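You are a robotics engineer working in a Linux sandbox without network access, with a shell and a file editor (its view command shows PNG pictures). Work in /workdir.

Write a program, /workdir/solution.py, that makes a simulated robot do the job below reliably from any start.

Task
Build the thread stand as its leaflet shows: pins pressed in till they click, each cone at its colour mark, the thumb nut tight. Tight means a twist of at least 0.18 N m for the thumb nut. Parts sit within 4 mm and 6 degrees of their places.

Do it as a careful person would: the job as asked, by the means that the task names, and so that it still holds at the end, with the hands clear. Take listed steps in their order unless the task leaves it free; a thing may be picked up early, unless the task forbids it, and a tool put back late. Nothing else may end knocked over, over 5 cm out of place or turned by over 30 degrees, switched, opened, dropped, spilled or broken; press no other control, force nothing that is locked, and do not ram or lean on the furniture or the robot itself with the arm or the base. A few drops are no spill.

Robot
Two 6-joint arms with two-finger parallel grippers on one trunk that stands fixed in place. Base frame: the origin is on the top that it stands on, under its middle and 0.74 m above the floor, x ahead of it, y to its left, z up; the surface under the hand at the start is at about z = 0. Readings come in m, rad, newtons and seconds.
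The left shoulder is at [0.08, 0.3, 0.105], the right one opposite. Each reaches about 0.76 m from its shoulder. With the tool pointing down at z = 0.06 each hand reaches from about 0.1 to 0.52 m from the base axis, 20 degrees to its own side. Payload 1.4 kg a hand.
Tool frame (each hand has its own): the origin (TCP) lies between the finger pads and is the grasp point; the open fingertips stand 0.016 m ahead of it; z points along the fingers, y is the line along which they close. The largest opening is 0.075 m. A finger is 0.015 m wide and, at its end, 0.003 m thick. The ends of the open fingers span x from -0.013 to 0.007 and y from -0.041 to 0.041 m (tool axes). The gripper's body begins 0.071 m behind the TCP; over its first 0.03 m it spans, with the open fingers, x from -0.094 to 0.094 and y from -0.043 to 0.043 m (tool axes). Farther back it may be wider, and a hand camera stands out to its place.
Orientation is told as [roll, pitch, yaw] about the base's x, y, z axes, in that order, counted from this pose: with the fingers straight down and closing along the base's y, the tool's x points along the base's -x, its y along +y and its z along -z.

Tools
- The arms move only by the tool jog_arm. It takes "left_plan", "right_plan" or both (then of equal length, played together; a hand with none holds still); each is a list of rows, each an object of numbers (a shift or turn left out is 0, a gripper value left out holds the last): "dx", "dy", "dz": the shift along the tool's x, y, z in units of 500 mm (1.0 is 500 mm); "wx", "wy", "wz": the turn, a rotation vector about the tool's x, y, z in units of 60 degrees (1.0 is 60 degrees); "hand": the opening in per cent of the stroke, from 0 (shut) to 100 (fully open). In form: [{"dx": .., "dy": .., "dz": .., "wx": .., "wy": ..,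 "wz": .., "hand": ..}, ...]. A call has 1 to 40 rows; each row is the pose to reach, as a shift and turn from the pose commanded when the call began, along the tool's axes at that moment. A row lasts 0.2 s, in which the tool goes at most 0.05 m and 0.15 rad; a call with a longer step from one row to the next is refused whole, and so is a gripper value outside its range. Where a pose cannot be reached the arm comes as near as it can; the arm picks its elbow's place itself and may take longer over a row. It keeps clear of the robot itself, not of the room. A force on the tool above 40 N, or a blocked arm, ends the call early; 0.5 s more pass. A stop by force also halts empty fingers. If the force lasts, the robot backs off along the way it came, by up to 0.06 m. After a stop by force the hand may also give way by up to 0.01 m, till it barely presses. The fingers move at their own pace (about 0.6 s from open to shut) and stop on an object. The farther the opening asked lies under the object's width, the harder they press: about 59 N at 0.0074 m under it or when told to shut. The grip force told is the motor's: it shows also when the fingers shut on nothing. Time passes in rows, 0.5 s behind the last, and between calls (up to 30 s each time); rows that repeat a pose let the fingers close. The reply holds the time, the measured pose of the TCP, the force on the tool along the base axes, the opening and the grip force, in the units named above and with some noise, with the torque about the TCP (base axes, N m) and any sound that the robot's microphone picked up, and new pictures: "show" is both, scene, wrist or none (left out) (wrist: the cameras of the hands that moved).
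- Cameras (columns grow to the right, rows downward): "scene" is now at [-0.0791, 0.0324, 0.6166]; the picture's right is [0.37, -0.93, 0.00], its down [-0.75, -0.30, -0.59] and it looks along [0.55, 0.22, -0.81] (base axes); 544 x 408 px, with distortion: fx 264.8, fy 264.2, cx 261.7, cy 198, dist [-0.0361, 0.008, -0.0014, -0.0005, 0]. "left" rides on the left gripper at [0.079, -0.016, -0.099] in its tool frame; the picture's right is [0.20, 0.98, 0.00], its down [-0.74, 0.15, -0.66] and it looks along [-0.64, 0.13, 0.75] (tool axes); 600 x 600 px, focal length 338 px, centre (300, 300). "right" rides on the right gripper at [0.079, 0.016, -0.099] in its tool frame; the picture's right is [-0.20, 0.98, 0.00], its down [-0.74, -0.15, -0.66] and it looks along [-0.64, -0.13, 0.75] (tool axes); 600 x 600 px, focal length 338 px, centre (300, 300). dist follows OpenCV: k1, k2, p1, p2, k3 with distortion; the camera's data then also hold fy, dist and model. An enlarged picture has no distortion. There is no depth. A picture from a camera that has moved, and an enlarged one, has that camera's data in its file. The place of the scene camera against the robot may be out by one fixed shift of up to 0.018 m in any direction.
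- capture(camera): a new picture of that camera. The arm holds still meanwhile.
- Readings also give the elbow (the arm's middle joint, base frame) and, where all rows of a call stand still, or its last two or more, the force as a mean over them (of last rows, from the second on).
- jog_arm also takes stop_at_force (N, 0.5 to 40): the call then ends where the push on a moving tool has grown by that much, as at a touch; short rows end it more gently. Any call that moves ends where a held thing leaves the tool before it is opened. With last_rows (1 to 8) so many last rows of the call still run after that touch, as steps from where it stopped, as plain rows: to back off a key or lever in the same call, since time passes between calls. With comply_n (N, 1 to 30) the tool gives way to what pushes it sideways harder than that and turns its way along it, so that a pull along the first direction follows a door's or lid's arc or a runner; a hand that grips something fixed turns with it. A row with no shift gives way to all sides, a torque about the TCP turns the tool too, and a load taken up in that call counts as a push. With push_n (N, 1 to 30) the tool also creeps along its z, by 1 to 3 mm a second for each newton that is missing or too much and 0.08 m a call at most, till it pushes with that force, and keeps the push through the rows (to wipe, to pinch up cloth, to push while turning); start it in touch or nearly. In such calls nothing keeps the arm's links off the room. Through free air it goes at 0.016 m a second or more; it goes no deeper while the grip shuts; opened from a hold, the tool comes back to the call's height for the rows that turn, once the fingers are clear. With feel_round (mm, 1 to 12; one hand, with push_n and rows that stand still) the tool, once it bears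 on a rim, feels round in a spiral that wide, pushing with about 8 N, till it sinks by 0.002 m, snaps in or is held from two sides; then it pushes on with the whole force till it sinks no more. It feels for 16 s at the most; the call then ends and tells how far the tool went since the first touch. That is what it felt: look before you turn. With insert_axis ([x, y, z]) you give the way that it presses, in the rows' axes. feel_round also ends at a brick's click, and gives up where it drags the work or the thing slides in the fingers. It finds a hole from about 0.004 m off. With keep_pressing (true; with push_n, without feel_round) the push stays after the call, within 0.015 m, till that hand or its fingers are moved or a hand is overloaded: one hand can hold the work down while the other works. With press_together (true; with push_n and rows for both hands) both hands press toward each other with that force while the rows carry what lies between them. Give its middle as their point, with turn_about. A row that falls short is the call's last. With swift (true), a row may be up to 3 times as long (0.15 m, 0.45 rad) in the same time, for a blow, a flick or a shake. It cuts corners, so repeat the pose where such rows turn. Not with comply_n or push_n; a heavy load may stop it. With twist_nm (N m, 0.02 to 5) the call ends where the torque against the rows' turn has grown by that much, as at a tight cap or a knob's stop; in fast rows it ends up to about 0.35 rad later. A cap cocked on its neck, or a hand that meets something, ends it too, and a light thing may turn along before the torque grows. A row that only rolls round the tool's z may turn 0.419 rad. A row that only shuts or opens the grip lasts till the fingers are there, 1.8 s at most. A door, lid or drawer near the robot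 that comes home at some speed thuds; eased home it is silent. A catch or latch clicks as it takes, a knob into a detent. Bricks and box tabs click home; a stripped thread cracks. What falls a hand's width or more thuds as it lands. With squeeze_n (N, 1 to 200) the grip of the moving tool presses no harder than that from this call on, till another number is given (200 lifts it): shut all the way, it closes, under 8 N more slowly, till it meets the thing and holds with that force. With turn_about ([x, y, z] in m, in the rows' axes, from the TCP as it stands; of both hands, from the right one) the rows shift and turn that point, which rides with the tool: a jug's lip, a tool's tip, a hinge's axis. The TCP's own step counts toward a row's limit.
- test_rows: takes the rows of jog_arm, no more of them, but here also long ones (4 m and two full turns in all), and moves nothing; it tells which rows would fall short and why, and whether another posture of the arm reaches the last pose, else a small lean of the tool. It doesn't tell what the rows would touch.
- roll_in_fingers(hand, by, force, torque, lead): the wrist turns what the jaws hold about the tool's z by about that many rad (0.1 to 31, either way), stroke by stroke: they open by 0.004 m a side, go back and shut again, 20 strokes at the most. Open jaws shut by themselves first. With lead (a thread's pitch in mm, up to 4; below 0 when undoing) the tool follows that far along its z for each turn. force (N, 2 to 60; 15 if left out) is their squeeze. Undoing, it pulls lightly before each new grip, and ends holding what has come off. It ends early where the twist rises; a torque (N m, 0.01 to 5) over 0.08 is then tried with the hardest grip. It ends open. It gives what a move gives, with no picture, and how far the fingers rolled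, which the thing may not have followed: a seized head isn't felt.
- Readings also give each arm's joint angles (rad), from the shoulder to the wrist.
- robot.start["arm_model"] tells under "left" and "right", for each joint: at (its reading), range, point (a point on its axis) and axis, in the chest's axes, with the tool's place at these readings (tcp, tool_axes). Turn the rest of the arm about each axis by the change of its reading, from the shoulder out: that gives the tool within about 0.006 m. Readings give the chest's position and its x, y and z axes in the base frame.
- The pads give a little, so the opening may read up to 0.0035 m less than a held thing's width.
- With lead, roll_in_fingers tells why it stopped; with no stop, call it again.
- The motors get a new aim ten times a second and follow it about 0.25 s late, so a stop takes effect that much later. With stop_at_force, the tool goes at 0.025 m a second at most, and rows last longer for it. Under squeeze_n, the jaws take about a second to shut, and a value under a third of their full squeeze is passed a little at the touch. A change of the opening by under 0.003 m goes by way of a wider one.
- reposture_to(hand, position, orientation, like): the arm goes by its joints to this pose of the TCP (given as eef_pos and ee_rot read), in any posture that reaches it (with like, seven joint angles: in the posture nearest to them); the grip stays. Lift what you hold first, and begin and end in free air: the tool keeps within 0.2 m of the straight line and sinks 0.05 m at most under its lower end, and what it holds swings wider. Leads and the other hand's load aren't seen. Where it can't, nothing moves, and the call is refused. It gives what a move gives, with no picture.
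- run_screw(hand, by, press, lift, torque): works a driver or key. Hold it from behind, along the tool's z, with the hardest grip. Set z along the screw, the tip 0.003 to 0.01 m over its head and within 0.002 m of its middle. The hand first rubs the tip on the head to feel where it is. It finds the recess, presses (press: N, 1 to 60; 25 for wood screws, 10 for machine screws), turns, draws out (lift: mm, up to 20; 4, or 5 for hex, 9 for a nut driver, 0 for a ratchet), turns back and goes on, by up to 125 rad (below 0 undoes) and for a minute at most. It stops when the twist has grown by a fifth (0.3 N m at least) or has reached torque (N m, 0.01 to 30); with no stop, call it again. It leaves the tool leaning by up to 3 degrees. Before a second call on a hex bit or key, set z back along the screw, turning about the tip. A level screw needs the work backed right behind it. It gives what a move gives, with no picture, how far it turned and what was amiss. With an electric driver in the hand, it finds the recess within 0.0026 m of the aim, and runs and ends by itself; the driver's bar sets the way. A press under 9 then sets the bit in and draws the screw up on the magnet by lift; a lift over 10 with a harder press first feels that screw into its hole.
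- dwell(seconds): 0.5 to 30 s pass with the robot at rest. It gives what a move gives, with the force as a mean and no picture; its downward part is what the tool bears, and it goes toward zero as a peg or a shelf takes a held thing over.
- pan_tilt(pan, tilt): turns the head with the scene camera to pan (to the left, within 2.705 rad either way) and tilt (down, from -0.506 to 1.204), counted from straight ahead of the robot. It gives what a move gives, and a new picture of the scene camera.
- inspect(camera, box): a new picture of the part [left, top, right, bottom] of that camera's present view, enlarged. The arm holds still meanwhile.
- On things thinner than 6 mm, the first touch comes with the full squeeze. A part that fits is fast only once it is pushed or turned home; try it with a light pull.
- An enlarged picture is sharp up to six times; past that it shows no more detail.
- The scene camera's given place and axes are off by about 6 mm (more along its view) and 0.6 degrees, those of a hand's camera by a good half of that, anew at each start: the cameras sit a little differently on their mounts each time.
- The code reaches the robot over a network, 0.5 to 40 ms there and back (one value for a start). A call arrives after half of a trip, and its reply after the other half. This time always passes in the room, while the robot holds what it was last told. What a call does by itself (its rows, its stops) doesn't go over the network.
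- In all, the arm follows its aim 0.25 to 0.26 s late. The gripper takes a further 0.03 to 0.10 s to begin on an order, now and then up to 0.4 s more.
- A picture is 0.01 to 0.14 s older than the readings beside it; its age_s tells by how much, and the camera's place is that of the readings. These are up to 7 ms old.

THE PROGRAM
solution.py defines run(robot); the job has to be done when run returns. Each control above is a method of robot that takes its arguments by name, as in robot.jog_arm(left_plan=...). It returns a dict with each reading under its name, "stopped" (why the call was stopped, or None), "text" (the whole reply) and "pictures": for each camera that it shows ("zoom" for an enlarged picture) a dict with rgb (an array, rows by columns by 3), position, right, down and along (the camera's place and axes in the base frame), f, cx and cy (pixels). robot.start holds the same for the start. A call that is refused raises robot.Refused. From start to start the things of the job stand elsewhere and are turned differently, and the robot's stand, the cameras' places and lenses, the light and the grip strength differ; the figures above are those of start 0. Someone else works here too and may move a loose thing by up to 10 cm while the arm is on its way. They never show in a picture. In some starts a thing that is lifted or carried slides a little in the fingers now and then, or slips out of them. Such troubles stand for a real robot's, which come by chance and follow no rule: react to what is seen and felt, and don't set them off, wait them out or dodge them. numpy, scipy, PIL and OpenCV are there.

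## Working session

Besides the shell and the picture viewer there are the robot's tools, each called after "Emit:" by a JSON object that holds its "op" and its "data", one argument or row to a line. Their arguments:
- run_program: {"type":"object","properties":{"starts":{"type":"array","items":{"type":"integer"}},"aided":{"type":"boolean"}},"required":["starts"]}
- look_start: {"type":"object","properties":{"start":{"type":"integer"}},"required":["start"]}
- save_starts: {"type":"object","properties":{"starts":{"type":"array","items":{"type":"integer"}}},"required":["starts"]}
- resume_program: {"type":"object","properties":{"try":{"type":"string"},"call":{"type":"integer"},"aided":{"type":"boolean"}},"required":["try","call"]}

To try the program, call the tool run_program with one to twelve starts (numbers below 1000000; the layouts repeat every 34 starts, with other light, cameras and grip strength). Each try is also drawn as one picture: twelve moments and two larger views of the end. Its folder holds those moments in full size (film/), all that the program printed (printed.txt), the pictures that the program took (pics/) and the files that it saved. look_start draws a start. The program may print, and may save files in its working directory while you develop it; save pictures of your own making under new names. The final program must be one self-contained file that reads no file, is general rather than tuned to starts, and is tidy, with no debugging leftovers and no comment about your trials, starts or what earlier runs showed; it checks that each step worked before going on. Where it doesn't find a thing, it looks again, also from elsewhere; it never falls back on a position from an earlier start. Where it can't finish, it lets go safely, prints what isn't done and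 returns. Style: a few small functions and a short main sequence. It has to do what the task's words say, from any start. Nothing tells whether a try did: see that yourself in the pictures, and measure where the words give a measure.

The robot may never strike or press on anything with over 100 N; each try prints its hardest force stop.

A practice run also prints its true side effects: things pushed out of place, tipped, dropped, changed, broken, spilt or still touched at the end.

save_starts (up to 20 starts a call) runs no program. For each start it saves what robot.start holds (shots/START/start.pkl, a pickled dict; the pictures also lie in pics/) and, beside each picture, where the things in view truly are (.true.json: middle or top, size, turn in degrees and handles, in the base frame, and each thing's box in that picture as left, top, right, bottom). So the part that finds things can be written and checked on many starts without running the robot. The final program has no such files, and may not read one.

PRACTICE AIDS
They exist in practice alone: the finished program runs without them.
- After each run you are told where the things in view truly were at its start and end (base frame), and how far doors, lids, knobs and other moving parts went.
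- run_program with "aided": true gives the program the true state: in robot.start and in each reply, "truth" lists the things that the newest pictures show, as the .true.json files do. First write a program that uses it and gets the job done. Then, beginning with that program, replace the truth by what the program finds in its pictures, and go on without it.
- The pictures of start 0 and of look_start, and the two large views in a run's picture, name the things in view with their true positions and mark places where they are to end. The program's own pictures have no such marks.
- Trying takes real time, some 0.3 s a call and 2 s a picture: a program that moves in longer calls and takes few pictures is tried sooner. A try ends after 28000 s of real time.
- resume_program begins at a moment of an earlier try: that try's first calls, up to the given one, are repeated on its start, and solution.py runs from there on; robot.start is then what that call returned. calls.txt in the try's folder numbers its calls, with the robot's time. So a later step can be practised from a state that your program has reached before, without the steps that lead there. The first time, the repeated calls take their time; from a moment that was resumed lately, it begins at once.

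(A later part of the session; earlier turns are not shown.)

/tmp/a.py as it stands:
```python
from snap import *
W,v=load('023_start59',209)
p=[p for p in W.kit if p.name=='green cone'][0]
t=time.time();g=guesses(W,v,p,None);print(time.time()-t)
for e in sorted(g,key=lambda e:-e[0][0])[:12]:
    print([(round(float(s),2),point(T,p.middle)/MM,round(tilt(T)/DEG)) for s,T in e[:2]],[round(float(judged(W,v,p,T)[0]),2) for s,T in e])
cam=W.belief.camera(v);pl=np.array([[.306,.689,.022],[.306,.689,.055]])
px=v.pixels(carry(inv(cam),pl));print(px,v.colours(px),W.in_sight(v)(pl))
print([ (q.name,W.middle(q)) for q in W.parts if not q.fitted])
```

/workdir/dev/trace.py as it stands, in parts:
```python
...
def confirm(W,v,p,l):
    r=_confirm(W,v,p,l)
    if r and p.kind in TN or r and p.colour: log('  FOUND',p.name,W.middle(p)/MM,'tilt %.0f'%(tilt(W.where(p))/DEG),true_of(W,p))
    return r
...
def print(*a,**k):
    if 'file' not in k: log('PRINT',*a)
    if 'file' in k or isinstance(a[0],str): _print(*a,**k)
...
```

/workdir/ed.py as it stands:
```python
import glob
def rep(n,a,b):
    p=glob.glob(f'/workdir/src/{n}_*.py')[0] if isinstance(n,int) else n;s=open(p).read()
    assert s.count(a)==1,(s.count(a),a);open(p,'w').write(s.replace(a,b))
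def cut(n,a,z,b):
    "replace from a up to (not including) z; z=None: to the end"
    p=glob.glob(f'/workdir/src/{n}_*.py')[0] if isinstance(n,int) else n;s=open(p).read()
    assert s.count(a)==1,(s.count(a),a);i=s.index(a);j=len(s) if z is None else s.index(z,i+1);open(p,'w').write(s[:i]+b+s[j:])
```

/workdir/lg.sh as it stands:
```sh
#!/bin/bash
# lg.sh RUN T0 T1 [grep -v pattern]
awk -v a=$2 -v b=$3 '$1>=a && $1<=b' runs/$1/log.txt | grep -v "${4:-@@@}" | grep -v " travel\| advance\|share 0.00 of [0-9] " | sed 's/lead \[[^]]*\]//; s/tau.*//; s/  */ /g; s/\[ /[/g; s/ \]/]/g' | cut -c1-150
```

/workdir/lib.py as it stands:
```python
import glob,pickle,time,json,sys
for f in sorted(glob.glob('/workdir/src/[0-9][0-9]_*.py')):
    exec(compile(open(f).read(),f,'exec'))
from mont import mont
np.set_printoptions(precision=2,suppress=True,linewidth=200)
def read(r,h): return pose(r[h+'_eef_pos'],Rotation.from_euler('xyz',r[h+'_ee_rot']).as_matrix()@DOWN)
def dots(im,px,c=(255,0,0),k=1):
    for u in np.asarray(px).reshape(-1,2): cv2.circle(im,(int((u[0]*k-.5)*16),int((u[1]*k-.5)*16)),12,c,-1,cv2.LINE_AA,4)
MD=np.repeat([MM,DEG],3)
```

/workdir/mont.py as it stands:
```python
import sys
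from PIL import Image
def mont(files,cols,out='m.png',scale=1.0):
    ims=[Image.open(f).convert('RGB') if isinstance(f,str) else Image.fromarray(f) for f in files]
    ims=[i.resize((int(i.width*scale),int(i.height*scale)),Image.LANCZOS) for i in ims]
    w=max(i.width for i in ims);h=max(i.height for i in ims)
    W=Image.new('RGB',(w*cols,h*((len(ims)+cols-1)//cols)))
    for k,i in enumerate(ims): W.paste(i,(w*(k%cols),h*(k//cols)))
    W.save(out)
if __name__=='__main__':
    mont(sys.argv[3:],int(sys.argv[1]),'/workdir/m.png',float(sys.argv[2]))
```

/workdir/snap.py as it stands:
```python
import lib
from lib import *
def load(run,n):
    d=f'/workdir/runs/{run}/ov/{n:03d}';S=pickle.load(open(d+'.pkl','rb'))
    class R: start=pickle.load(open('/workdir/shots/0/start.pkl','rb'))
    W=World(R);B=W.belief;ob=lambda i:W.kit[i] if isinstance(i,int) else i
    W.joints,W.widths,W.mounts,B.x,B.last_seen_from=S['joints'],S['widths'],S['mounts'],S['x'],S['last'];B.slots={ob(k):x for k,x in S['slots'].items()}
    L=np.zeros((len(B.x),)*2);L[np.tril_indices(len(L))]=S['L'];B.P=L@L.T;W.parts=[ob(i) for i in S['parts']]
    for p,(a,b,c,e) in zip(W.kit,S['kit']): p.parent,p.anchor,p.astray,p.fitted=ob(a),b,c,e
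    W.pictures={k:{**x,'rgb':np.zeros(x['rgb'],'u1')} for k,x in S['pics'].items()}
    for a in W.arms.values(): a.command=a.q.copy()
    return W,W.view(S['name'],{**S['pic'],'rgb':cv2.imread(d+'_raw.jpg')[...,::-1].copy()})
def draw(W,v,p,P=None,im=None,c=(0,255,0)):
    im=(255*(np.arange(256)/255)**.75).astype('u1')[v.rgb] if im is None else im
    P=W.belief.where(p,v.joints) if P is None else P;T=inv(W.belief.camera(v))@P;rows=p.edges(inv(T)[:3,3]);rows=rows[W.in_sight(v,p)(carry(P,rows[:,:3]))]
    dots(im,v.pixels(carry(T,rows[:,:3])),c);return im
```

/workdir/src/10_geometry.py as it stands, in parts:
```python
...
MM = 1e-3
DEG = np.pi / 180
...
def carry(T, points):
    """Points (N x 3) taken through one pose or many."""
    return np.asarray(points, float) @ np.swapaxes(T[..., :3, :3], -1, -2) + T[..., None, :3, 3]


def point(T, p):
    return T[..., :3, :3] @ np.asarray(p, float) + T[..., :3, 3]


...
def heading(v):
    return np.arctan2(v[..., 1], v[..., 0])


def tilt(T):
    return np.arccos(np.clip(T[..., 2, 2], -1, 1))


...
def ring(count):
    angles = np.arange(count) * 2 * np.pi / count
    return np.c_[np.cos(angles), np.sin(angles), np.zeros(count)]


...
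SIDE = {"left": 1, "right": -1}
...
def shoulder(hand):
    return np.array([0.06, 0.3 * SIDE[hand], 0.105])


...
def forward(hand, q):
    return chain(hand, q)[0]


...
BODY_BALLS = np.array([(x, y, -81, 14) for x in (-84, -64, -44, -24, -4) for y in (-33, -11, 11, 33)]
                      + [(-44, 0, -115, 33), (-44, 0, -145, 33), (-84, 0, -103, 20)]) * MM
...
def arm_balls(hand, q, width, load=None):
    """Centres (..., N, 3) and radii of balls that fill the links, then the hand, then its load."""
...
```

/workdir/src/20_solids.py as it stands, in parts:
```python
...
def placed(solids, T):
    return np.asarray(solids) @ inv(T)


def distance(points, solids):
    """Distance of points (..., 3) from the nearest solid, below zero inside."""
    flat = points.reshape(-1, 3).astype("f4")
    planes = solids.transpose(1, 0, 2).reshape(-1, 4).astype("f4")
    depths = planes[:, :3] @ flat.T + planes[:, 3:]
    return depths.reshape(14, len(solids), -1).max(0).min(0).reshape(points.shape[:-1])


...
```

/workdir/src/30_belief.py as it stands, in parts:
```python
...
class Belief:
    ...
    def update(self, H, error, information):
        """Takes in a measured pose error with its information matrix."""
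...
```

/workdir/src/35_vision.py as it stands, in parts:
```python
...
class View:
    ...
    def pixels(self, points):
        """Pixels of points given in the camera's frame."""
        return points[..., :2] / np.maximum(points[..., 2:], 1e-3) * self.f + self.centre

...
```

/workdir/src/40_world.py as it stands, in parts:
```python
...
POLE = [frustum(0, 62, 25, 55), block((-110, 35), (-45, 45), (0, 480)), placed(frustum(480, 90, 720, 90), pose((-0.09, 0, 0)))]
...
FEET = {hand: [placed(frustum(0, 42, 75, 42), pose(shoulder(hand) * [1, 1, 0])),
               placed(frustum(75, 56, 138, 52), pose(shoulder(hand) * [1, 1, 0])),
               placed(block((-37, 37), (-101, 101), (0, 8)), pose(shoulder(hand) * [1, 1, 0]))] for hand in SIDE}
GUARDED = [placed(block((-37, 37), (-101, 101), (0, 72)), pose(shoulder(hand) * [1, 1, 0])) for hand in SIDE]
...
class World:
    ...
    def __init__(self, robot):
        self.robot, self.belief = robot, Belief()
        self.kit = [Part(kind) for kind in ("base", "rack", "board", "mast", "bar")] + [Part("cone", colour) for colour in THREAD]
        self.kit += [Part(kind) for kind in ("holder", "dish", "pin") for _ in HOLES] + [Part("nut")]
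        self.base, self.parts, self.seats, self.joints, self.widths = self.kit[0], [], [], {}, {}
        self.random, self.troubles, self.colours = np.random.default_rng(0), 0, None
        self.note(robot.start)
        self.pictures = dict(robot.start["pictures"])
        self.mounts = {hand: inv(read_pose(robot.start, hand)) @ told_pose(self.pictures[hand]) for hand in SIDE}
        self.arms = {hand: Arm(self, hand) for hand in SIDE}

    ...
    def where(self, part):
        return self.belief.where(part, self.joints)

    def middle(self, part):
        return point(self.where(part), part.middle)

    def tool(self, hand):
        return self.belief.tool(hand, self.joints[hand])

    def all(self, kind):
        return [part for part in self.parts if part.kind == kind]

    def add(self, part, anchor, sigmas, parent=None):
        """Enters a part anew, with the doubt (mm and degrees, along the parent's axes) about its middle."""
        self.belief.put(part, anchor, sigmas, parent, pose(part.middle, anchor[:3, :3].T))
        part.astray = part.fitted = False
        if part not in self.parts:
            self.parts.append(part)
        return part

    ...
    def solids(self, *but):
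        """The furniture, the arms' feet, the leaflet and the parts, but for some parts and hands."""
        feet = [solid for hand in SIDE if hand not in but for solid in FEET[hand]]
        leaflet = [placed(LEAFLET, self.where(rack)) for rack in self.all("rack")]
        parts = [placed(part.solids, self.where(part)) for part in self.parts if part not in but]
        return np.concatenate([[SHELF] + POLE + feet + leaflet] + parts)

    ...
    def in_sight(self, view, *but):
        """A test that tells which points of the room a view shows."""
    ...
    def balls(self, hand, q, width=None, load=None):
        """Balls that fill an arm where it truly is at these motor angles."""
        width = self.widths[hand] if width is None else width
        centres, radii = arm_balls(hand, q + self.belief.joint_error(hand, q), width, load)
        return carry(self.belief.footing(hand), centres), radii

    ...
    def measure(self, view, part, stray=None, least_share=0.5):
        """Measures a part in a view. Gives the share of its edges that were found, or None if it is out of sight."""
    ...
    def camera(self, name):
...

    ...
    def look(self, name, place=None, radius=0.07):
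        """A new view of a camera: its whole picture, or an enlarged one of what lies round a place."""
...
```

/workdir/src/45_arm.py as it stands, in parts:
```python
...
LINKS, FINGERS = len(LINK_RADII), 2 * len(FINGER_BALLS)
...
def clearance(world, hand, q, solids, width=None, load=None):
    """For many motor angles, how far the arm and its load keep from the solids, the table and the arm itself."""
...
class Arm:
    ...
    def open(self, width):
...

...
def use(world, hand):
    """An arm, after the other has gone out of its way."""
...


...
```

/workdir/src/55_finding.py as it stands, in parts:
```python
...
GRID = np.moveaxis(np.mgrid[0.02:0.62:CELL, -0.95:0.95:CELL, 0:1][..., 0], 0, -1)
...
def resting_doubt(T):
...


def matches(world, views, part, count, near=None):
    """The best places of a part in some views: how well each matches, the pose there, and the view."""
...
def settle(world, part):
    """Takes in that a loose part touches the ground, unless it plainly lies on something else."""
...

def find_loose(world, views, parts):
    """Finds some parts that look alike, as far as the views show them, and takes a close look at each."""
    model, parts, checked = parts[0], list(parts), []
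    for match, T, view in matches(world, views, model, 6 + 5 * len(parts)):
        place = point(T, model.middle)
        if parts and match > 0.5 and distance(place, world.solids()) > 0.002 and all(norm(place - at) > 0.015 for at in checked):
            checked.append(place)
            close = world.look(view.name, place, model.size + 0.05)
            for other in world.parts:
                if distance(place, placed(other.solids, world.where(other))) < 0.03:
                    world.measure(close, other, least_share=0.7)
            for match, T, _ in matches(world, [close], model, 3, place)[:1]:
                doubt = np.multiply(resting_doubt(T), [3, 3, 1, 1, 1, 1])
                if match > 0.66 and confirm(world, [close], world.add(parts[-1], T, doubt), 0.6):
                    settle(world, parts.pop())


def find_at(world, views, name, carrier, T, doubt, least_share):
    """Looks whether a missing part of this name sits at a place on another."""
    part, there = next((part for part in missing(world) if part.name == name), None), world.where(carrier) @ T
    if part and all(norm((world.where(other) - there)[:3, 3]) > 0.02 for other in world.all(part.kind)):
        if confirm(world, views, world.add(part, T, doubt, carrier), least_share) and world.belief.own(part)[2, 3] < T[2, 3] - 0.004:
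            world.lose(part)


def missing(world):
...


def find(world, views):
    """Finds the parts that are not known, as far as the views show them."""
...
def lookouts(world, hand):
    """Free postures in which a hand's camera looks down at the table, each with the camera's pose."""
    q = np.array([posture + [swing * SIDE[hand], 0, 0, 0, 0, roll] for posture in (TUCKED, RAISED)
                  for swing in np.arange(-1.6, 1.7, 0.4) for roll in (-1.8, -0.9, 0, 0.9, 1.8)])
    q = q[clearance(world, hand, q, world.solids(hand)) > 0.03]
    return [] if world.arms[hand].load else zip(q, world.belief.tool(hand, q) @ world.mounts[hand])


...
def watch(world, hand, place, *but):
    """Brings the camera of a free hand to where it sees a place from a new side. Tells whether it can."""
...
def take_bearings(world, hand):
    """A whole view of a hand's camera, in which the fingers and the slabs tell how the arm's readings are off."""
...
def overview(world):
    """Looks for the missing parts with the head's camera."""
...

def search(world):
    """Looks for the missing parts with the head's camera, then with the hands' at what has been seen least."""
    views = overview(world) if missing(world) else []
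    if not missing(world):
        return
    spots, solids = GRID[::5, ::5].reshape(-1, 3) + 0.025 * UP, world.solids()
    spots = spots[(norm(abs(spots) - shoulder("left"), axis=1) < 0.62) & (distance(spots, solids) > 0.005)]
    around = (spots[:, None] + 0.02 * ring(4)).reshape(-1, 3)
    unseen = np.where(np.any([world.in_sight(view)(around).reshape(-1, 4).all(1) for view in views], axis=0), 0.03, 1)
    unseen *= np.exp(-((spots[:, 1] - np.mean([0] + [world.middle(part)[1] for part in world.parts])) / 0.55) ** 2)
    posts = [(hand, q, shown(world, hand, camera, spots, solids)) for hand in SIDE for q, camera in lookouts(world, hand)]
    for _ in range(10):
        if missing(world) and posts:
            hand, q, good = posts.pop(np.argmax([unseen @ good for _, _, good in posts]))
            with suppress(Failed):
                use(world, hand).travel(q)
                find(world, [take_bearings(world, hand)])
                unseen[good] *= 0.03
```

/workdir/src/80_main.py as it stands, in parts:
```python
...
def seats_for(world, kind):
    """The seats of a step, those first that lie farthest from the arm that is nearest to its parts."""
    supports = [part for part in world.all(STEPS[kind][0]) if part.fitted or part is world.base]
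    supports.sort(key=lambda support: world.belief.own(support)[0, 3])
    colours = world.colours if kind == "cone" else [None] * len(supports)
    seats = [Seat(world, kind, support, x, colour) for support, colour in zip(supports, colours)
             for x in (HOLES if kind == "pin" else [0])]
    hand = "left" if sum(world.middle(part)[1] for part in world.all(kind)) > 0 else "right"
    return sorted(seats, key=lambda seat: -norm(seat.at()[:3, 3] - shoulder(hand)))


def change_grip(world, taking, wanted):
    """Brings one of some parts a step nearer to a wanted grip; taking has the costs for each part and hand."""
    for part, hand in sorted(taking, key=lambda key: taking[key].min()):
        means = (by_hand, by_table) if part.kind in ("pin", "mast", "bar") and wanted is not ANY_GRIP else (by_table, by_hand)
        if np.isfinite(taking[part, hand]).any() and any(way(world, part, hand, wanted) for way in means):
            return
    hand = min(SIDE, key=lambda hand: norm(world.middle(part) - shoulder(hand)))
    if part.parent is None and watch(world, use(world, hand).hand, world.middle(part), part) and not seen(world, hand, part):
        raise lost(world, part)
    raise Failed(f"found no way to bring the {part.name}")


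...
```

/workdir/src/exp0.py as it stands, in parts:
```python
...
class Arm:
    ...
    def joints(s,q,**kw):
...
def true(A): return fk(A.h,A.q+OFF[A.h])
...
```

```bash
cd /workdir && export OMP_NUM_THREADS=1 OPENBLAS_NUM_THREADS=1; cp /tmp/a.py a.py; python3 a.py
```

```text
0.4497199058532715
[(0.72, array([298.18, 688.11,  22.89]), 94), (0.45, array([289.75, 688.11,  22.89]), 94)] [0.82, 0.81, 0.32, 0.11]
[(0.56, array([298.18, 692.32,  22.89]), 94), (0.49, array([298.18, 700.74,  22.89]), 94)] [0.83, 0.26, 0.22, 0.14]
[(0.44, array([571.88, 469.15,  22.89]), 94), (0.41, array([571.88, 469.15,  22.89]), 94)] [0.22, 0.28, 0.24, 0.09]
[(0.4, array([567.67, 469.15,  22.89]), 94), (0.39, array([567.67, 469.15,  22.89]), 94)] [0.22, 0.24, 0.22, 0.1]
[(0.39, array([319.23, 692.32,  22.89]), 94), (0.37, array([319.23, 696.53,  22.89]), 94)] [0.2, 0.17, 0.16, 0.1]
[(0.38, array([560., 494.,  53.]), 0), (0.37, array([580.3 , 511.25,  22.89]), 94)] [0.16, 0.21, 0.16, 0.16]
[(0.38, array([319.23, 688.11,  22.89]), 94), (0.36, array([319.23, 688.11,  22.89]), 94)] [0.11, 0.17, 0.17, 0.09]
[(0.34, array([567.67, 502.83,  22.89]), 94), (0.33, array([567.67, 511.25,  22.89]), 94)] [0.14, 0.16, 0.13, 0.05]
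[(0.24, array([584.51, 435.46,  22.89]), 94), (0.24, array([584.51, 435.46,  22.89]), 94)] [0.31, 0.25, 0.27, 0.03]
[[136.6  267.24]
 [132.41 239.7 ]] [[138.11   0.62   0.76]
 [201.84   0.01   0.93]] [ True  True]
[('base', array([0.32, 0.11, 0.01])), ('rack', array([ 0.37, -0.17,  0.01])), ('board', array([0.37, 0.48, 0.01])), ('mast', array([ 0.48, -0.26,  0.12])), ('bar', array([ 0.37, -0.07,  0.03])), ('yellow cone', array([0.46, 0.48, 0.07])), ('nut', array([0.34, 0.49, 0.02]))]
```

```bash
cd /workdir && export OMP_NUM_THREADS=1 OPENBLAS_NUM_THREADS=1; cat > a.py <<'E'
from snap import *
W,v=load('023_start59',218)
p=[p for p in W.kit if p.name=='green cone'][0]
im=None
for m,T,_ in matches(W,[v],p,3,np.array([.298,.688,.023])):
    print(m,point(T,p.middle)/MM,tilt(T)/DEG)
    im=draw(W,v,p,T) if im is None else im
cv2.imwrite('m.png',im[...,::-1])
E
python3 a.py
```

```text
Traceback (most recent call last):
  File "/workdir/a.py", line 8, in <module>
    cv2.imwrite('m.png',im[...,::-1])
                        ~~^^^^^^^^^^
TypeError: 'NoneType' object is not subscriptable
```

View /workdir/runs/023_start59/ov/218_raw.jpg

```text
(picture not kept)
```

```bash
cd /workdir && grep -n "FOUND.*cone\|PRINT\|! stopped\|! heard [^s]" runs/023_start55/log.txt | sed 's/  */ /g' | cut -c1-170 | head -30
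```

```text
103: 35.1 FOUND green cone [302.5 568.6 66.7] tilt 0 TRUE [299. 575. 67.] tilt 0 yaw -5.0 est-true [ 3.5 -6.4 1.7]
105: 35.1 FOUND red cone [453.3 584.9 65.9] tilt 0 TRUE [451. 593. 67.] tilt 0 yaw -163.0 est-true [ 2.3 -8.1 0.9]
107: 44.5 FOUND blue cone [460.6 386.8 66. ] tilt 1 TRUE [458. 392. 67.] tilt 0 yaw 90.0 est-true [ 2.6 -5.2 1. ]
862: 777.6 PRINT Trouble with the yellow cone: no yellow cone is to be seen.
869: 793.7 FOUND yellow cone [587.8 466.1 17.4] tilt 82 TRUE [572. 459. 32.] tilt 82 yaw -98.0 est-true [ 17.8 7. -14.3]
880: 808.9 PRINT Trouble with the yellow cone: found no way to take the yellow cone.
895: 838.4 ! stopped stopped in row 8 (left hand): the held thing left the tool; the commanded pose is now the measured one
896: 838.4 ! stopped in row 8 (left hand) the held thing left the tool; the commanded pose is now the measured one
900: 839.1 PRINT Trouble with the yellow cone: stopped in row 8 (left hand): the held thing left the tool.
1096:1059.6 ! stopped stopped in row 9 (left hand): the held thing left the tool; the commanded pose is now the measured one
1097:1059.6 ! stopped in row 9 (left hand) the held thing left the tool; the commanded pose is now the measured one
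1102:1060.3 PRINT Trouble with the blue cone: stopped in row 9 (left hand): the held thing left the tool.
1120:1078.3 FOUND blue cone [450.3 311.6 54. ] tilt 1 TRUE [450. 314. 55.] tilt 0 yaw 76.0 est-true [ 0.3 -2.4 1. ]
1192:1176.3 ! stopped stopped in row 8 (left hand): the held thing left the tool; the commanded pose is now the measured one
1193:1176.3 ! stopped in row 8 (left hand) the held thing left the tool; the commanded pose is now the measured one
1194:1177.0 ! stopped stopped (left hand): the held thing left the tool; the commanded pose is now the measured one
1195:1177.0 ! stopped (left hand) the held thing left the tool; the commanded pose is now the measured one
1198:1177.0 PRINT Trouble with the blue cone: stopped in row 8 (left hand): the held thing left the tool.
1216:1196.5 FOUND blue cone [435.9 304.1 54. ] tilt 1 TRUE [436. 307. 55.] tilt 0 yaw 79.0 est-true [-0. -2.9 1. ]
1329:1317.6 PRINT Trouble with the yellow cone: no yellow cone is to be seen.
1397:1412.5 PRINT Trouble with the yellow cone: no yellow cone is to be seen.
1465:1508.4 PRINT Trouble with the yellow cone: no yellow cone is to be seen.
```

```bash
cd /workdir && ./lg.sh 023_start55 777 845 | head -40; for a in 1329,1397; do sed -n ${a}p runs/023_start55/log.txt | grep -o "see#[0-9]*" | uniq | tr '\n' ' '; done
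```

```text
 777.6 see#187 right pin share 0.73 of 26 d [-0.1 -2. 0.3 1.2 -0.3 -0.2]
 777.6 see#187 right holder share 0.91 of 58 d [-0.7 -1. -1. -1. 0.8 0.]
 777.6 SEATED holder [-0.7 -1.1 -0.7] TRUE [176. 38. 43.] tilt 0 yaw 59.0 est-true [2.3 -0.4 -0.7]
 777.6 fill
 777.6 PRINT Trouble with the yellow cone: no yellow cone is to be seen.
 777.6 get_clear
 777.6 search
 788.0 find
 793.7 see#198 scene yellow cone share 0.76 of 94 d [5.5 -7.7 7.4 -0.7 -0.5 -0.8]
 793.7 FOUND yellow cone [587.8 466.1 17.4] tilt 82 TRUE [572. 459. 32.] tilt 82 yaw -98.0 est-true [17.8 7. -14.3]
 793.7 by_table yellow cone left
 793.7 take left yellow cone
 793.7 reach_for left yellow cone
 808.9 see#199 left yellow cone share 0.68 of 131 d [-10.6 13.9 -12.8 1.2 0.9 -0.7]
 808.9 FAIL in take found no way to take the yellow cone
 808.9 FAIL in by_table found no way to take the yellow cone
 808.9 PRINT Trouble with the yellow cone: found no way to take the yellow cone.
 808.9 get_clear
 813.4 search
 813.4 by_table yellow cone left
 813.4 take left yellow cone
 813.4 reach_for left yellow cone
 827.3 see#200 left yellow cone share 0.76 of 144 d [-0.3 -0.2 0. -0.1 -0. 0.8]
 832.1 approach miss [1.3 -1.9 -0.3] 
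 832.1 see#201 left yellow cone share 0.75 of 138 d [-2.6 -0.5 0.4 0.1 -0.3 -3.8]
 834.8 slide [10.8 -12.8 -16.3] miss [-1.6 -0.6 -1.3] F [-12.7 -7. 0.6] w 53.8
 834.8 grasp left yellow cone
 835.9 shut w 43.3 26.9
 838.4 ! stopped stopped in row 8 (left hand): the held thing left the tool; the commanded pose is now the measured one
 838.4 ! stopped in row 8 (left hand) the held thing left the tool; the commanded pose is now the measured one
 839.1 FAIL in take stopped in row 8 (left hand): the held thing left the tool
 839.1 FAIL in by_table stopped in row 8 (left hand): the held thing left the tool
 839.1 PRINT Trouble with the yellow cone: stopped in row 8 (left hand): the held thing left the tool.
 839.1 get_clear
 839.1 search
see#317 see#318 see#319 see#320 see#321 see#322 see#323 see#324 see#325 see#326 
```

```bash
cd /workdir && d=runs/023_start55/ov; python3 mont.py 3 0.85 $d/002_raw.jpg $d/198_raw.jpg $d/201_raw.jpg $d/308_raw.jpg $d/317_raw.jpg $d/318_raw.jpg
```

```text
(no output)
```

View /workdir/m.png

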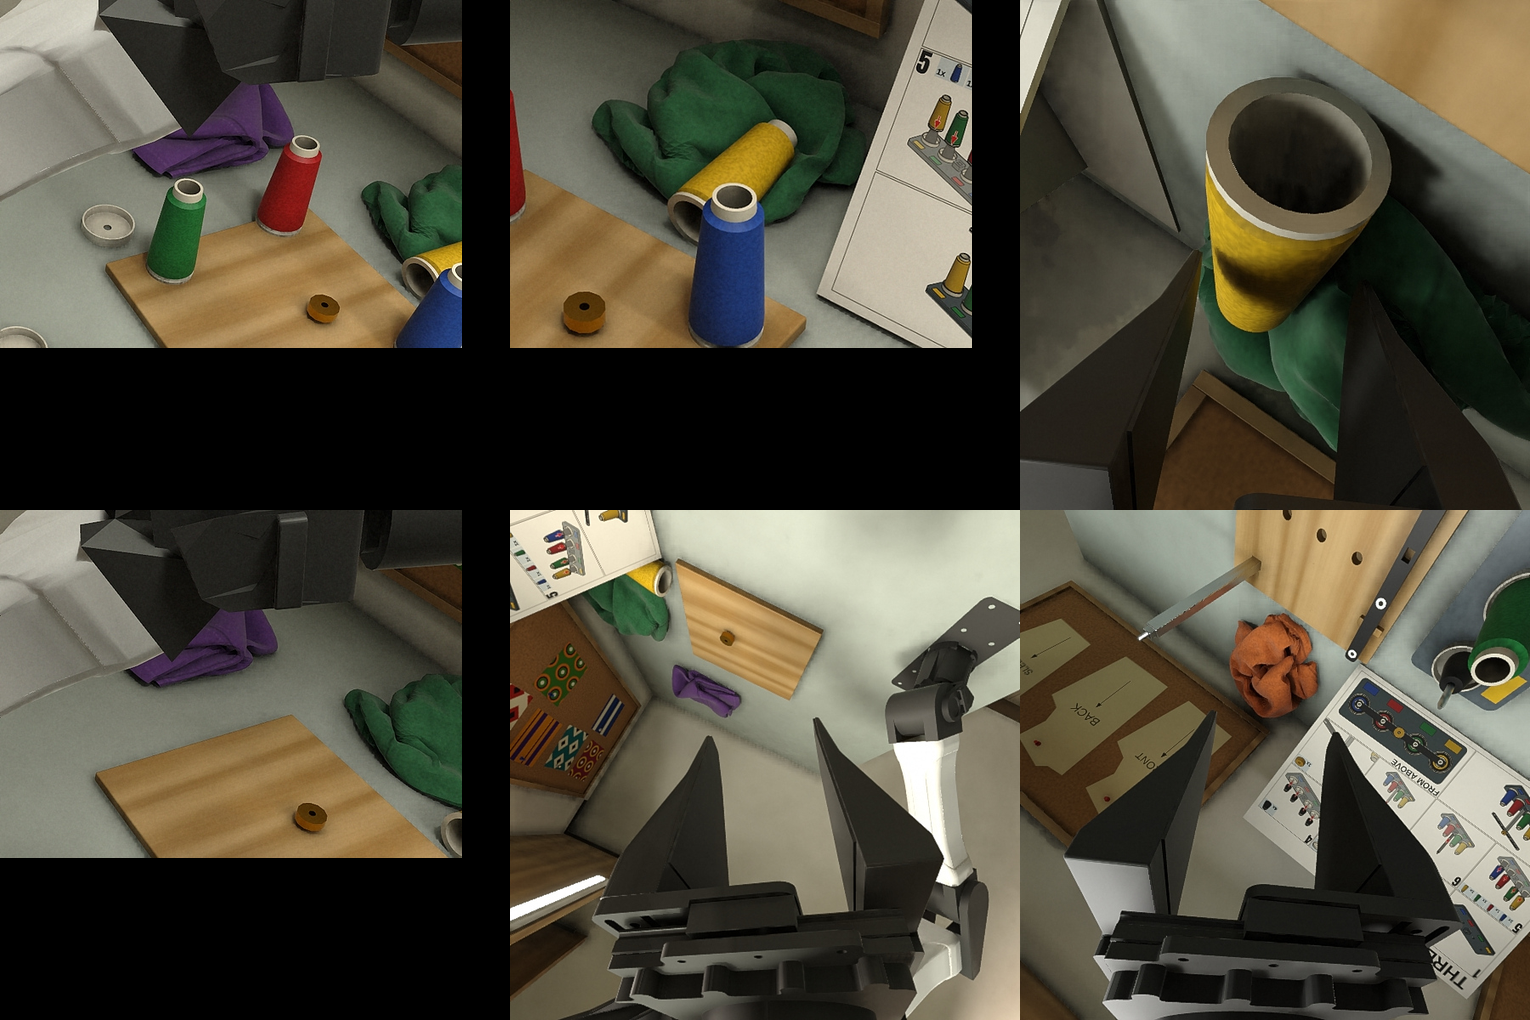

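```bash
cd /workdir && ./lg.sh 023_start55 1040 1061 "base\|rack\|board" | tail -14;  ./lg.sh 023_start55 1160 1178 "base\|rack\|board" | tail -16; grep -c "left the tool; the" runs/02*/log.txt | grep -v ":0"; grep " shut w 4\| shut w 3[89]" runs/023_start55/log.txt
```

```text
1050.9 grasp left blue cone
1052.6 shut w 40.0 26.1
1054.7 slide [0. 0. 35.] miss [2.3 0.6 0.1] F [0.1 0.5 -6.] w 40.0
1054.7 see#248 left blue cone share 0.59 of 137 d [1.3 0.2 0.7 0.3 -0.9 -0.]
1056.6 see#249 scene blue cone share 0.91 of 88 d [-0.6 1.3 -0.1 0.1 0. 0.1]
1056.6 fit blue cone
1056.6 hover
1059.6 ! stopped stopped in row 9 (left hand): the held thing left the tool; the commanded pose is now the measured one
1059.6 ! stopped in row 9 (left hand) the held thing left the tool; the commanded pose is now the measured one
1060.3 FAIL in hover stopped in row 9 (left hand): the held thing left the tool
1060.3 FAIL in fit stopped in row 9 (left hand): the held thing left the tool
1060.3 PRINT Trouble with the blue cone: stopped in row 9 (left hand): the held thing left the tool.
1060.3 get_clear
1060.3 search
1164.0 see#272 left blue cone share 0.81 of 161 d [2.9 0.4 -0.1 0.4 -0.5 -1.]
1168.7 approach miss [-0.2 -0. 1.2] 
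1168.7 see#273 left blue cone share 0.80 of 160 d [-0.9 1.1 -0.9 0. 0.1 -0.5]
1171.3 slide [4.1 4.2 -18.8] miss [1.1 0.4 1.3] F [-0.6 -2.3 3.2] w 64.3
1171.3 grasp left blue cone
1173.0 shut w 39.1 25.1
1176.3 ! stopped stopped in row 8 (left hand): the held thing left the tool; the commanded pose is now the measured one
1176.3 ! stopped in row 8 (left hand) the held thing left the tool; the commanded pose is now the measured one
1177.0 ! stopped stopped (left hand): the held thing left the tool; the commanded pose is now the measured one
1177.0 ! stopped (left hand) the held thing left the tool; the commanded pose is now the measured one
1177.0 FAIL in take stopped in row 8 (left hand): the held thing left the tool
1177.0 PRINT Trouble with the blue cone: stopped in row 8 (left hand): the held thing left the tool.
1177.0 get_clear
1177.0 search
runs/023_start55/log.txt:8
 835.9   shut w 43.3 26.9
 946.6   shut w 39.9 26.2
1005.3   shut w 40.0 27.5
1052.6   shut w 40.0 26.1
1173.0   shut w 39.1 25.1
1288.8   shut w 39.6 27.0
```

```bash
cd /workdir && export OMP_NUM_THREADS=1 OPENBLAS_NUM_THREADS=1; cat > a.py <<'E'
from snap import *
ims=[]
for run,n in (('023_start55',310),('023_start55',317),('023_start59',211),('023_start59',219),('023_start56',4),('023_start56',6)):
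    W,v=load(run,n)
    if run=='023_start56': W=load(run,40)[0]
    p=[p for p in W.kit if p.name=='yellow cone'][0]
    im=v.rgb.copy()
    R=W.where(W.all('rack')[0]);C=inv(W.belief.camera(v))@R
    cs=np.array([(160, 80, 0), (160, 600, 0), (355, 600, 270),(355, 80, 270),(160,80,0), (400, 80, 0),(400,600,0),(160,600,0)])*MM
    for a,b in zip(cs,cs[1:]):
        L=carry(C,np.linspace(a,b,60));dots(im,v.pixels(L[L[:,2]>.02]),(255,0,0))
    print(run,R[:3,3],heading(R[:3,0])/DEG)
    if run=='023_start55':
      for m,T,_ in matches(W,[v],p,3): print(m,point(T,p.middle)/MM,tilt(T)/DEG)
    ims.append(im)
mont(ims,3,'m.png',.85)
E
python3 a.py; grep -i "leaflet\|yellow" runs/023_start55/*.txt | grep -v log.txt | head; ls runs/023_start55; python3 -c "
import json,glob
for s in (21,22,25,0,1):
  for f in glob.glob(f'/workdir/shots/{s}/**/*scene*.true.json',recursive=True)[:1]:
    d=json.load(open(f));d=d['things'] if isinstance(d,dict) else d
    print(s,[(t['name'],t.get('centre'),t.get('size'),t.get('yaw')) for t in d if not any(k in t['name'] for k in ('cone','pin','mast','nut','guide','base'))])
"
```

```text
023_start55 [ 0.37 -0.17 -0.  ] -0.31513370081976383
0.3568155103533227 [569.56 378.42  30.78] 89.92615734832754
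0.33709710908474105 [577.01 381.88  24.81] 89.08134118621714
0.32020264900662254 [534.53 392.82  52.84] 0.6016002561537482
023_start55 [ 0.37 -0.17 -0.  ] -0.31513370081976383
0.4204423089666248 [552.81 396.71  21.38] 115.57317707625856
0.3277654618473896 [556.45 365.47  52.67] 1.9393804321247337
0.2968748387096774 [526.22 325.89  52.53] 0.8215587385301986
023_start59 [ 0.37 -0.17 -0.  ] -0.09180403213223391
023_start59 [ 0.37 -0.17 -0.  ] -0.09180403213223391
023_start56 [ 0.37 -0.57 -0.  ] 0.209646233338362
023_start56 [ 0.37 -0.57 -0.  ] 0.209646233338362
runs/023_start55/printed.txt:Trouble with the yellow cone: no yellow cone is to be seen.
runs/023_start55/printed.txt:Trouble with the yellow cone: found no way to take the yellow cone.
runs/023_start55/printed.txt:Trouble with the yellow cone: stopped in row 8 (left hand): the held thing left the tool.
runs/023_start55/printed.txt:Trouble with the yellow cone: no yellow cone is to be seen.
runs/023_start55/printed.txt:Trouble with the yellow cone: no yellow cone is to be seen.
runs/023_start55/printed.txt:Trouble with the yellow cone: no yellow cone is to be seen.
calls.txt
film
film.png
fits.pkl
log.txt
ov
pics
printed.txt
solution.py
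21 []
22 []
25 []
0 []
1 []
```

View /workdir/m.png

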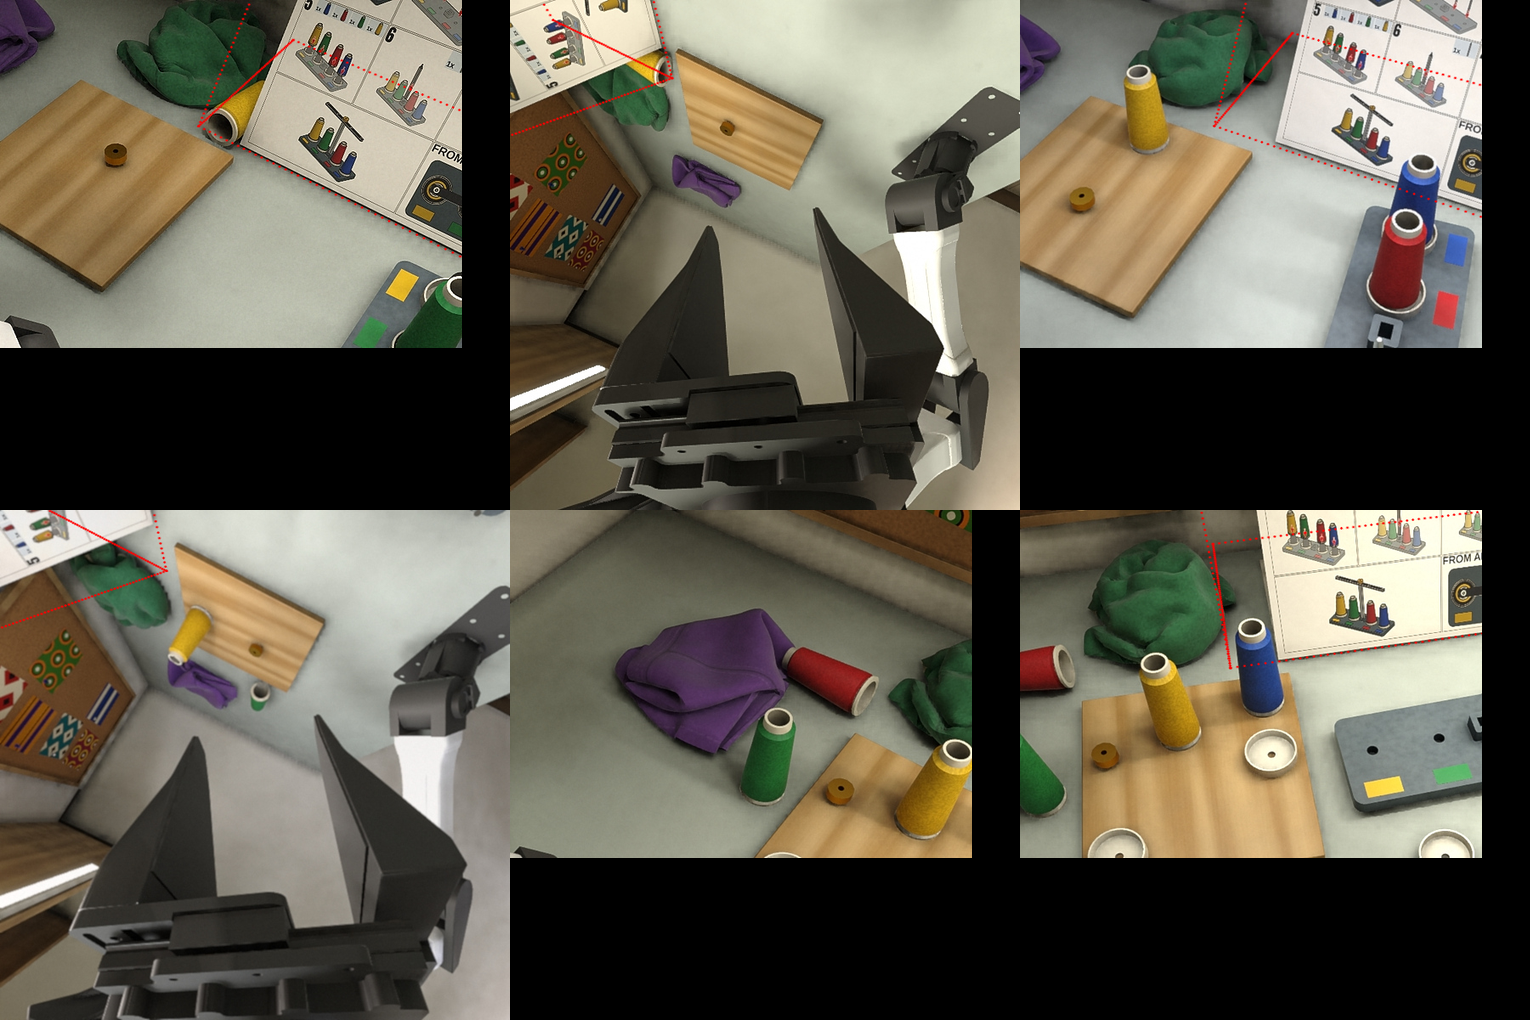

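```bash
cd /workdir && cat > e.py <<'E'
from ed import *
cut(55,'def find_loose','def find_at','''def look_closely(world, view, part, place):
    """Enters a part if a close look shows it near a place. The first view has to do where the close one is blocked."""
    close = world.look(view.name, place, part.size + 0.05)
    for other in world.parts:
        if distance(place, placed(other.solids, world.where(other))) < 0.03:
            world.measure(close, other, least_share=0.7)
    before, now = (world.in_sight(each)(place + 0.8 * part.size * ring(8)).sum() for each in (view, close))
    for match, T, best in matches(world, [close, view] if now < before else [close], part, 4, place)[:1]:
        if match > 0.66 and confirm(world, [best], world.add(part, T, np.multiply(resting_doubt(T), [3, 3, 1, 1, 1, 1])), 0.6):
            settle(world, part)
    return part in world.parts


def find_loose(world, views, parts):
    """Finds some parts that look alike, as far as the views show them. Those not found get a doubtful place as a clue."""
    model, parts, doubtful = parts[0], list(parts), []
    for match, T, view in matches(world, views, model, 6 + 5 * len(parts)):
        place = point(T, model.middle)
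        if parts and match > 0.35 and distance(place, world.solids()) > 0.002 and all(norm(place - at) > 0.015 for at in doubtful):
            if match > 0.5 and look_closely(world, view, parts[-1], place):
                parts.pop()
            else:
                doubtful.append(place)
    world.clues.update(zip(parts, doubtful))


''')
cut(55,'def search','    spots, solids = GRID[::5','''def nearest_hand(place):
    return "left" if place[1] > 0 else "right"


def search(world):
    """Looks for the missing parts: with the head's camera, then with the hands' at clues and at what has been seen least."""
    world.clues.clear()
    views = overview(world) if missing(world) else []
    for part, place in list(world.clues.items()):
        with suppress(Failed):
            hand = nearest_hand(place)
            if part in missing(world) and not use(world, hand).load and watch(world, hand, place):
                find(world, [take_bearings(world, hand)])
    if not missing(world):
        return
''')
rep(55,'''    q = q[clearance(world, hand, q, world.solids(hand)) > 0.03]''','''    q += world.random.uniform(-1, 1, q.shape) * [0.2, 0, 0, 0, 0, 0.15]
    q = q[clearance(world, hand, q, world.solids(hand)) > 0.03]''')
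rep(40,'self.random, self.troubles, self.colours = np.random.default_rng(0), 0, None','self.random, self.troubles, self.colours, self.clues = np.random.default_rng(0), 0, None, {}')
rep(80,'''min(SIDE, key=lambda hand: norm(world.middle(part) - shoulder(hand)))''','nearest_hand(world.middle(part))')
rep(80,'''"left" if sum(world.middle(part)[1] for part in world.all(kind)) > 0 else "right"''','nearest_hand(sum(map(world.middle, world.all(kind)), np.zeros(3)))')
E
python3 e.py; grep "PRINT Tr" runs/023_start{37,38,44,47,49,51,52,61,56}/log.txt | sed 's/runs.023_start//; s/.log.txt//; s/  */ /g' | cut -c1-120
```

```text
37: 513.0 PRINT Trouble with the dish: the fingers don't get round the dish.
37: 537.6 PRINT Trouble with the dish: the fingers don't get round the dish.
37:1601.7 PRINT Trouble with the bar: the fingers don't get round the bar.
38: 575.0 PRINT Trouble with the holder: out of the right arm's reach.
44: 834.7 PRINT Trouble with the red cone: the red cone doesn't sit in its place.
47: 715.5 PRINT Trouble with the holder: no free way for the right arm.
47: 715.5 PRINT Trouble with the holder: no free way for the right arm.
47: 715.5 PRINT Trouble with the holder: no free way for the right arm.
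47: 715.5 PRINT Trouble with the holder: no free way for the right arm.
49: 316.9 PRINT Trouble with the dish: the dish has shifted in the fingers.
51: 325.9 PRINT Trouble with the dish: the dish is not where it was.
61: 737.0 PRINT Trouble with the red cone: found no way to take the red cone.
56: 837.5 PRINT Trouble with the red cone: the red cone doesn't sit in its place.
56:1278.7 PRINT Trouble with the mast: the mast doesn't go on.
56:1527.3 PRINT Trouble with the mast: the mast doesn't go on.
56:1787.2 PRINT Trouble with the mast: the mast doesn't go on.
56:2067.8 PRINT Trouble with the mast: the mast doesn't go on.
```

```bash
cd /workdir && ./lg.sh 023_start37 480 560 "base\|rack\|board" | tail -52;  ./lg.sh 023_start37 1560 1602 "base\|rack\|board" | tail -22
```

```text
 509.2 see#126 left dish share 0.82 of 176 d [-0. 0. -0. -0. 0. -0.1]
 510.7 ! left hand out of reach, approached as far as the arm can row 3 (row 3: the arm would meet the robot's body; short by 0.003 m and 0.035 rad)
 511.9 ! left hand out of reach, approached as far as the arm can row 3 (row 3: the arm would meet the robot's body; short by 0.004 m and 0.017 rad)
 511.9 approach miss [4.3 -1. -24.5] 
 511.9 see#127 left dish share 0.81 of 176 d [-0. 0. -0.1 -0. 0. -0.]
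 513.0 ! left hand out of reach, approached as far as the arm can row 1 (row 1: the arm would meet the robot's body; short by 0.006 m and 0.017 rad)
 513.0 slide [0.5 -0.3 0.1] miss [0.5 -0.3 0.] F [2.3 0.2 -2.5] w 72.9
 513.0 FAIL in reach_for the fingers don't get round the dish
 513.0 FAIL in take the fingers don't get round the dish
 513.0 PRINT Trouble with the dish: the fingers don't get round the dish.
 513.0 get_clear
 515.9 search
 515.9 take left dish
 515.9 reach_for left dish
 519.8 see#128 left dish share 0.90 of 176 d [0.6 0.3 -0.2 0.1 -0.1 -0.]
 521.5 ! left hand out of reach, approached as far as the arm can row 4 (row 4: the arm would meet the robot's body; short by 0.003 m and 0.0 rad)
 523.0 ! left hand out of reach, approached as far as the arm can row 1 (row 1: the arm would meet the robot's body; short by 0.003 m and 0.017 rad)
 523.7 approach miss [3.1 0.2 -31.] 
 523.7 see#129 left dish share 0.85 of 176 d [-0.5 -0.3 0.2 -0.1 0.1 -0.1]
 525.0 ! left hand out of reach, approached as far as the arm can row 2 (row 2: the arm would meet the robot's body; short by 0.007 m and 0.017 rad)
 525.8 slide [-0.5 0.5 -6.2] miss [-0.5 0.5 -6.2] F [0.7 0.6 0.9] w 72.9
 525.8 see#130 left dish share 0.85 of 176 d [-0.1 -0. 0. -0. 0. -0.]
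 527.0 ! left hand out of reach, approached as far as the arm can row 2 (row 2: the arm would meet the robot's body; short by 0.007 m and 0.0 rad)
 528.9 ! left hand out of reach, approached as far as the arm can row 3 (row 3: the arm would meet the robot's body; short by 0.005 m and 0.017 rad)
 529.7 approach miss [3.5 -0.2 -30.8] 
 529.7 see#131 left dish share 0.88 of 176 d [-0. -0. 0. -0. 0. -0.]
 531.0 ! left hand out of reach, approached as far as the arm can row 2 (row 2: the arm would meet the robot's body; short by 0.008 m and 0.017 rad)
 531.7 slide [-0.4 0.4 -6.1] miss [-0.4 0.4 -6.1] F [0.3 -0.7 0.2] w 72.9
 531.7 see#132 left dish share 0.88 of 176 d [-0. -0. 0. 0. 0. -0.]
 533.0 ! left hand out of reach, approached as far as the arm can row 2 (row 2: the arm would meet the robot's body; short by 0.007 m and 0.017 rad)
 534.9 ! left hand out of reach, approached as far as the arm can row 3 (row 3: the arm would meet the robot's body; short by 0.005 m and 0.017 rad)
 535.6 approach miss [3.5 -0.1 -30.8] 
 535.6 see#133 left dish share 0.85 of 176 d [0. -0. 0. -0. 0. 0.]
 536.9 ! left hand out of reach, approached as far as the arm can row 2 (row 2: the arm would meet the robot's body; short by 0.007 m and 0.017 rad)
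 537.6 slide [-0.4 0.4 -6.1] miss [-0.4 0.4 -6.1] F [1.1 0.2 0.4] w 72.9
 537.6 FAIL in reach_for the fingers don't get round the dish
 537.6 FAIL in take the fingers don't get round the dish
 537.6 PRINT Trouble with the dish: the fingers don't get round the dish.
 537.6 get_clear
 541.2 search
 541.2 take left dish
 541.2 reach_for left dish
 544.6 see#134 left dish share 0.86 of 176 d [0.1 -0.1 0.1 -0. -0. -0.1]
 549.2 approach miss [-1.4 1.2 -0.6] 
 549.2 see#135 left dish share 0.81 of 176 d [0.6 0.5 0.1 0.1 -0.1 0.1]
 552.1 slide [-1.8 1.7 -20.4] miss [-1.5 1.5 -0.1] F [-1.2 1.4 3.1] w 72.9
 552.1 grasp left dish
 553.7 shut w 56.9 22.1
 556.2 slide [0. 0. 35.] miss [-0.7 1. 1.1] F [0.8 0.5 -3.9] w 56.9
 556.2 see#136 left dish share 0.57 of 161 d [1. 0.2 0.9 -0. -0.4 -0.]
 558.3 fit dish
 558.3 hover
1586.1 see#337 right bar share 0.94 of 80 d [0.2 -0.1 -0.3 -0. 0. -0.]
1586.1 see#338 scene mast share 0.74 of 57 d [-0. -0. -0. -0. 0. 0.1]
1586.1 see#338 scene bar share 0.95 of 148 d [-0. 0. 0. 0. -0. 0.]
1589.1 slide [-2.7 16.4 -17.5] miss [-2. -1.2 -4.6] F [12.3 2.1 7.] w 42.0
1591.2 slide [-0.4 -33.3 26.9] miss [-2.3 -2.1 -7.9] F [-11.6 0.4 -8.4] w 42.0
1591.2 see#339 right mast share 0.79 of 28 d [0.3 0.2 -0.1 -0.1 0. -0.1]
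1591.2 see#339 right bar share 0.69 of 71 d [0. -0.1 -0. 0. -0. 0.]
1591.2 see#340 scene mast share 0.68 of 57 d [-0. -0. -0. -0. 0. 0.1]
1591.2 see#340 scene bar share 0.95 of 164 d [-0. 0. 0. 0. -0. 0.]
1596.6 approach miss [-1.1 -0.5 -3.3] 
1596.6 see#341 right mast share 0.83 of 29 d [-0.2 -0.2 0. 0. -0. -0.1]
1596.6 see#341 right bar share 0.93 of 80 d [0.2 -0.1 -0.3 -0. 0. -0.]
1596.6 see#342 scene mast share 0.72 of 57 d [-0. -0. -0. -0. 0. 0.1]
1596.6 see#342 scene bar share 0.95 of 146 d [-0. 0. 0. 0. -0. 0.]
1599.4 slide [-2.9 15.5 -16.4] miss [-0.3 0.5 -5.7] F [8.4 0.7 4.2] w 42.0
1601.7 slide [1.2 -31.6 25.9] miss [1.3 0.3 -4.6] F [-13.5 -0.6 -9.] w 42.0
1601.7 FAIL in reach_for the fingers don't get round the bar
1601.7 FAIL in square_up the fingers don't get round the bar
1601.7 PRINT Trouble with the bar: the fingers don't get round the bar.
1601.7 get_clear
1601.7 search
1601.7 square_up
```

```bash
cd /workdir && export OMP_NUM_THREADS=1 OPENBLAS_NUM_THREADS=1; cat > a.py <<'E'
from snap import *
for n in (127,129,135):
    W,v=load('023_start37',n);h='left';q=W.joints[h]
    print(q,W.tool(h)[:3,3]/MM,forward(h,q)[:3,3]/MM)
    for nm,(c,r) in (('true',W.balls(h,q)),('read',arm_balls(h,q,W.widths[h]))):
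        for sn,S in (('pole',POLE),('guard',GUARDED),('feet',FEET[h])):
            d=(distance(c,np.array(S))-r)[4:];print('  ',nm,sn,'%.0f'%(d.min()/MM),d.argmin()+4,c[d.argmin()+4]/MM)
print(LINKS,FINGERS,len(BODY_BALLS))
E
python3 a.py; grep -c "robot's body" runs/023*/log.txt
```

```text
[ 0.8  -0.59  2.44  1.21 -0.13  0.98] [137.7  400.13  68.2 ] [133.7 397.5  70.2]
   true pole 94 4 [-33.07 209.54 324.09]
   true guard 22 54 [123.06 361.37  76.91]
   true feet 9 70 [119.03 351.06 133.6 ]
   read pole 93 4 [-28.14 209.27 324.63]
   read guard 19 54 [120.83 358.27  79.57]
   read feet 9 70 [119.77 347.9  136.37]
[ 0.82 -0.61  2.42  1.23 -0.15  0.98] [138.84 398.61  74.59] [134.6 396.   76.2]
   true pole 97 4 [-34.02 203.79 320.7 ]
   true guard 23 54 [124.88 359.56  83.09]
   true feet 9 70 [119.18 349.52 139.68]
   read pole 97 4 [-29.12 203.55 321.33]
   read guard 23 54 [122.45 356.49  85.38]
   read feet 8 70 [119.81 346.4  142.19]
[ 0.59 -0.41  2.47  1.09  0.02  0.71] [148.28 396.63  42.41] [145.  395.5  45. ]
   true pole 105 4 [-15.92 254.09 347.56]
   true guard 35 62 [141.01 351.15  78.28]
   true feet 19 102 [ 57.44 393.26 150.55]
   read pole 107 4 [-10.38 253.3  347.45]
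   read guard 34 62 [140.75 349.33  80.47]
   read feet 14 102 [ 59.07 387.69 156.86]
13 62 23
runs/023_start37/log.txt:18
runs/023_start38/log.txt:0
runs/023_start44/log.txt:0
runs/023_start47/log.txt:0
runs/023_start49/log.txt:0
runs/023_start51/log.txt:0
runs/023_start52/log.txt:0
runs/023_start55/log.txt:0
runs/023_start56/log.txt:0
runs/023_start57/log.txt:0
runs/023_start59/log.txt:0
runs/023_start61/log.txt:0
```

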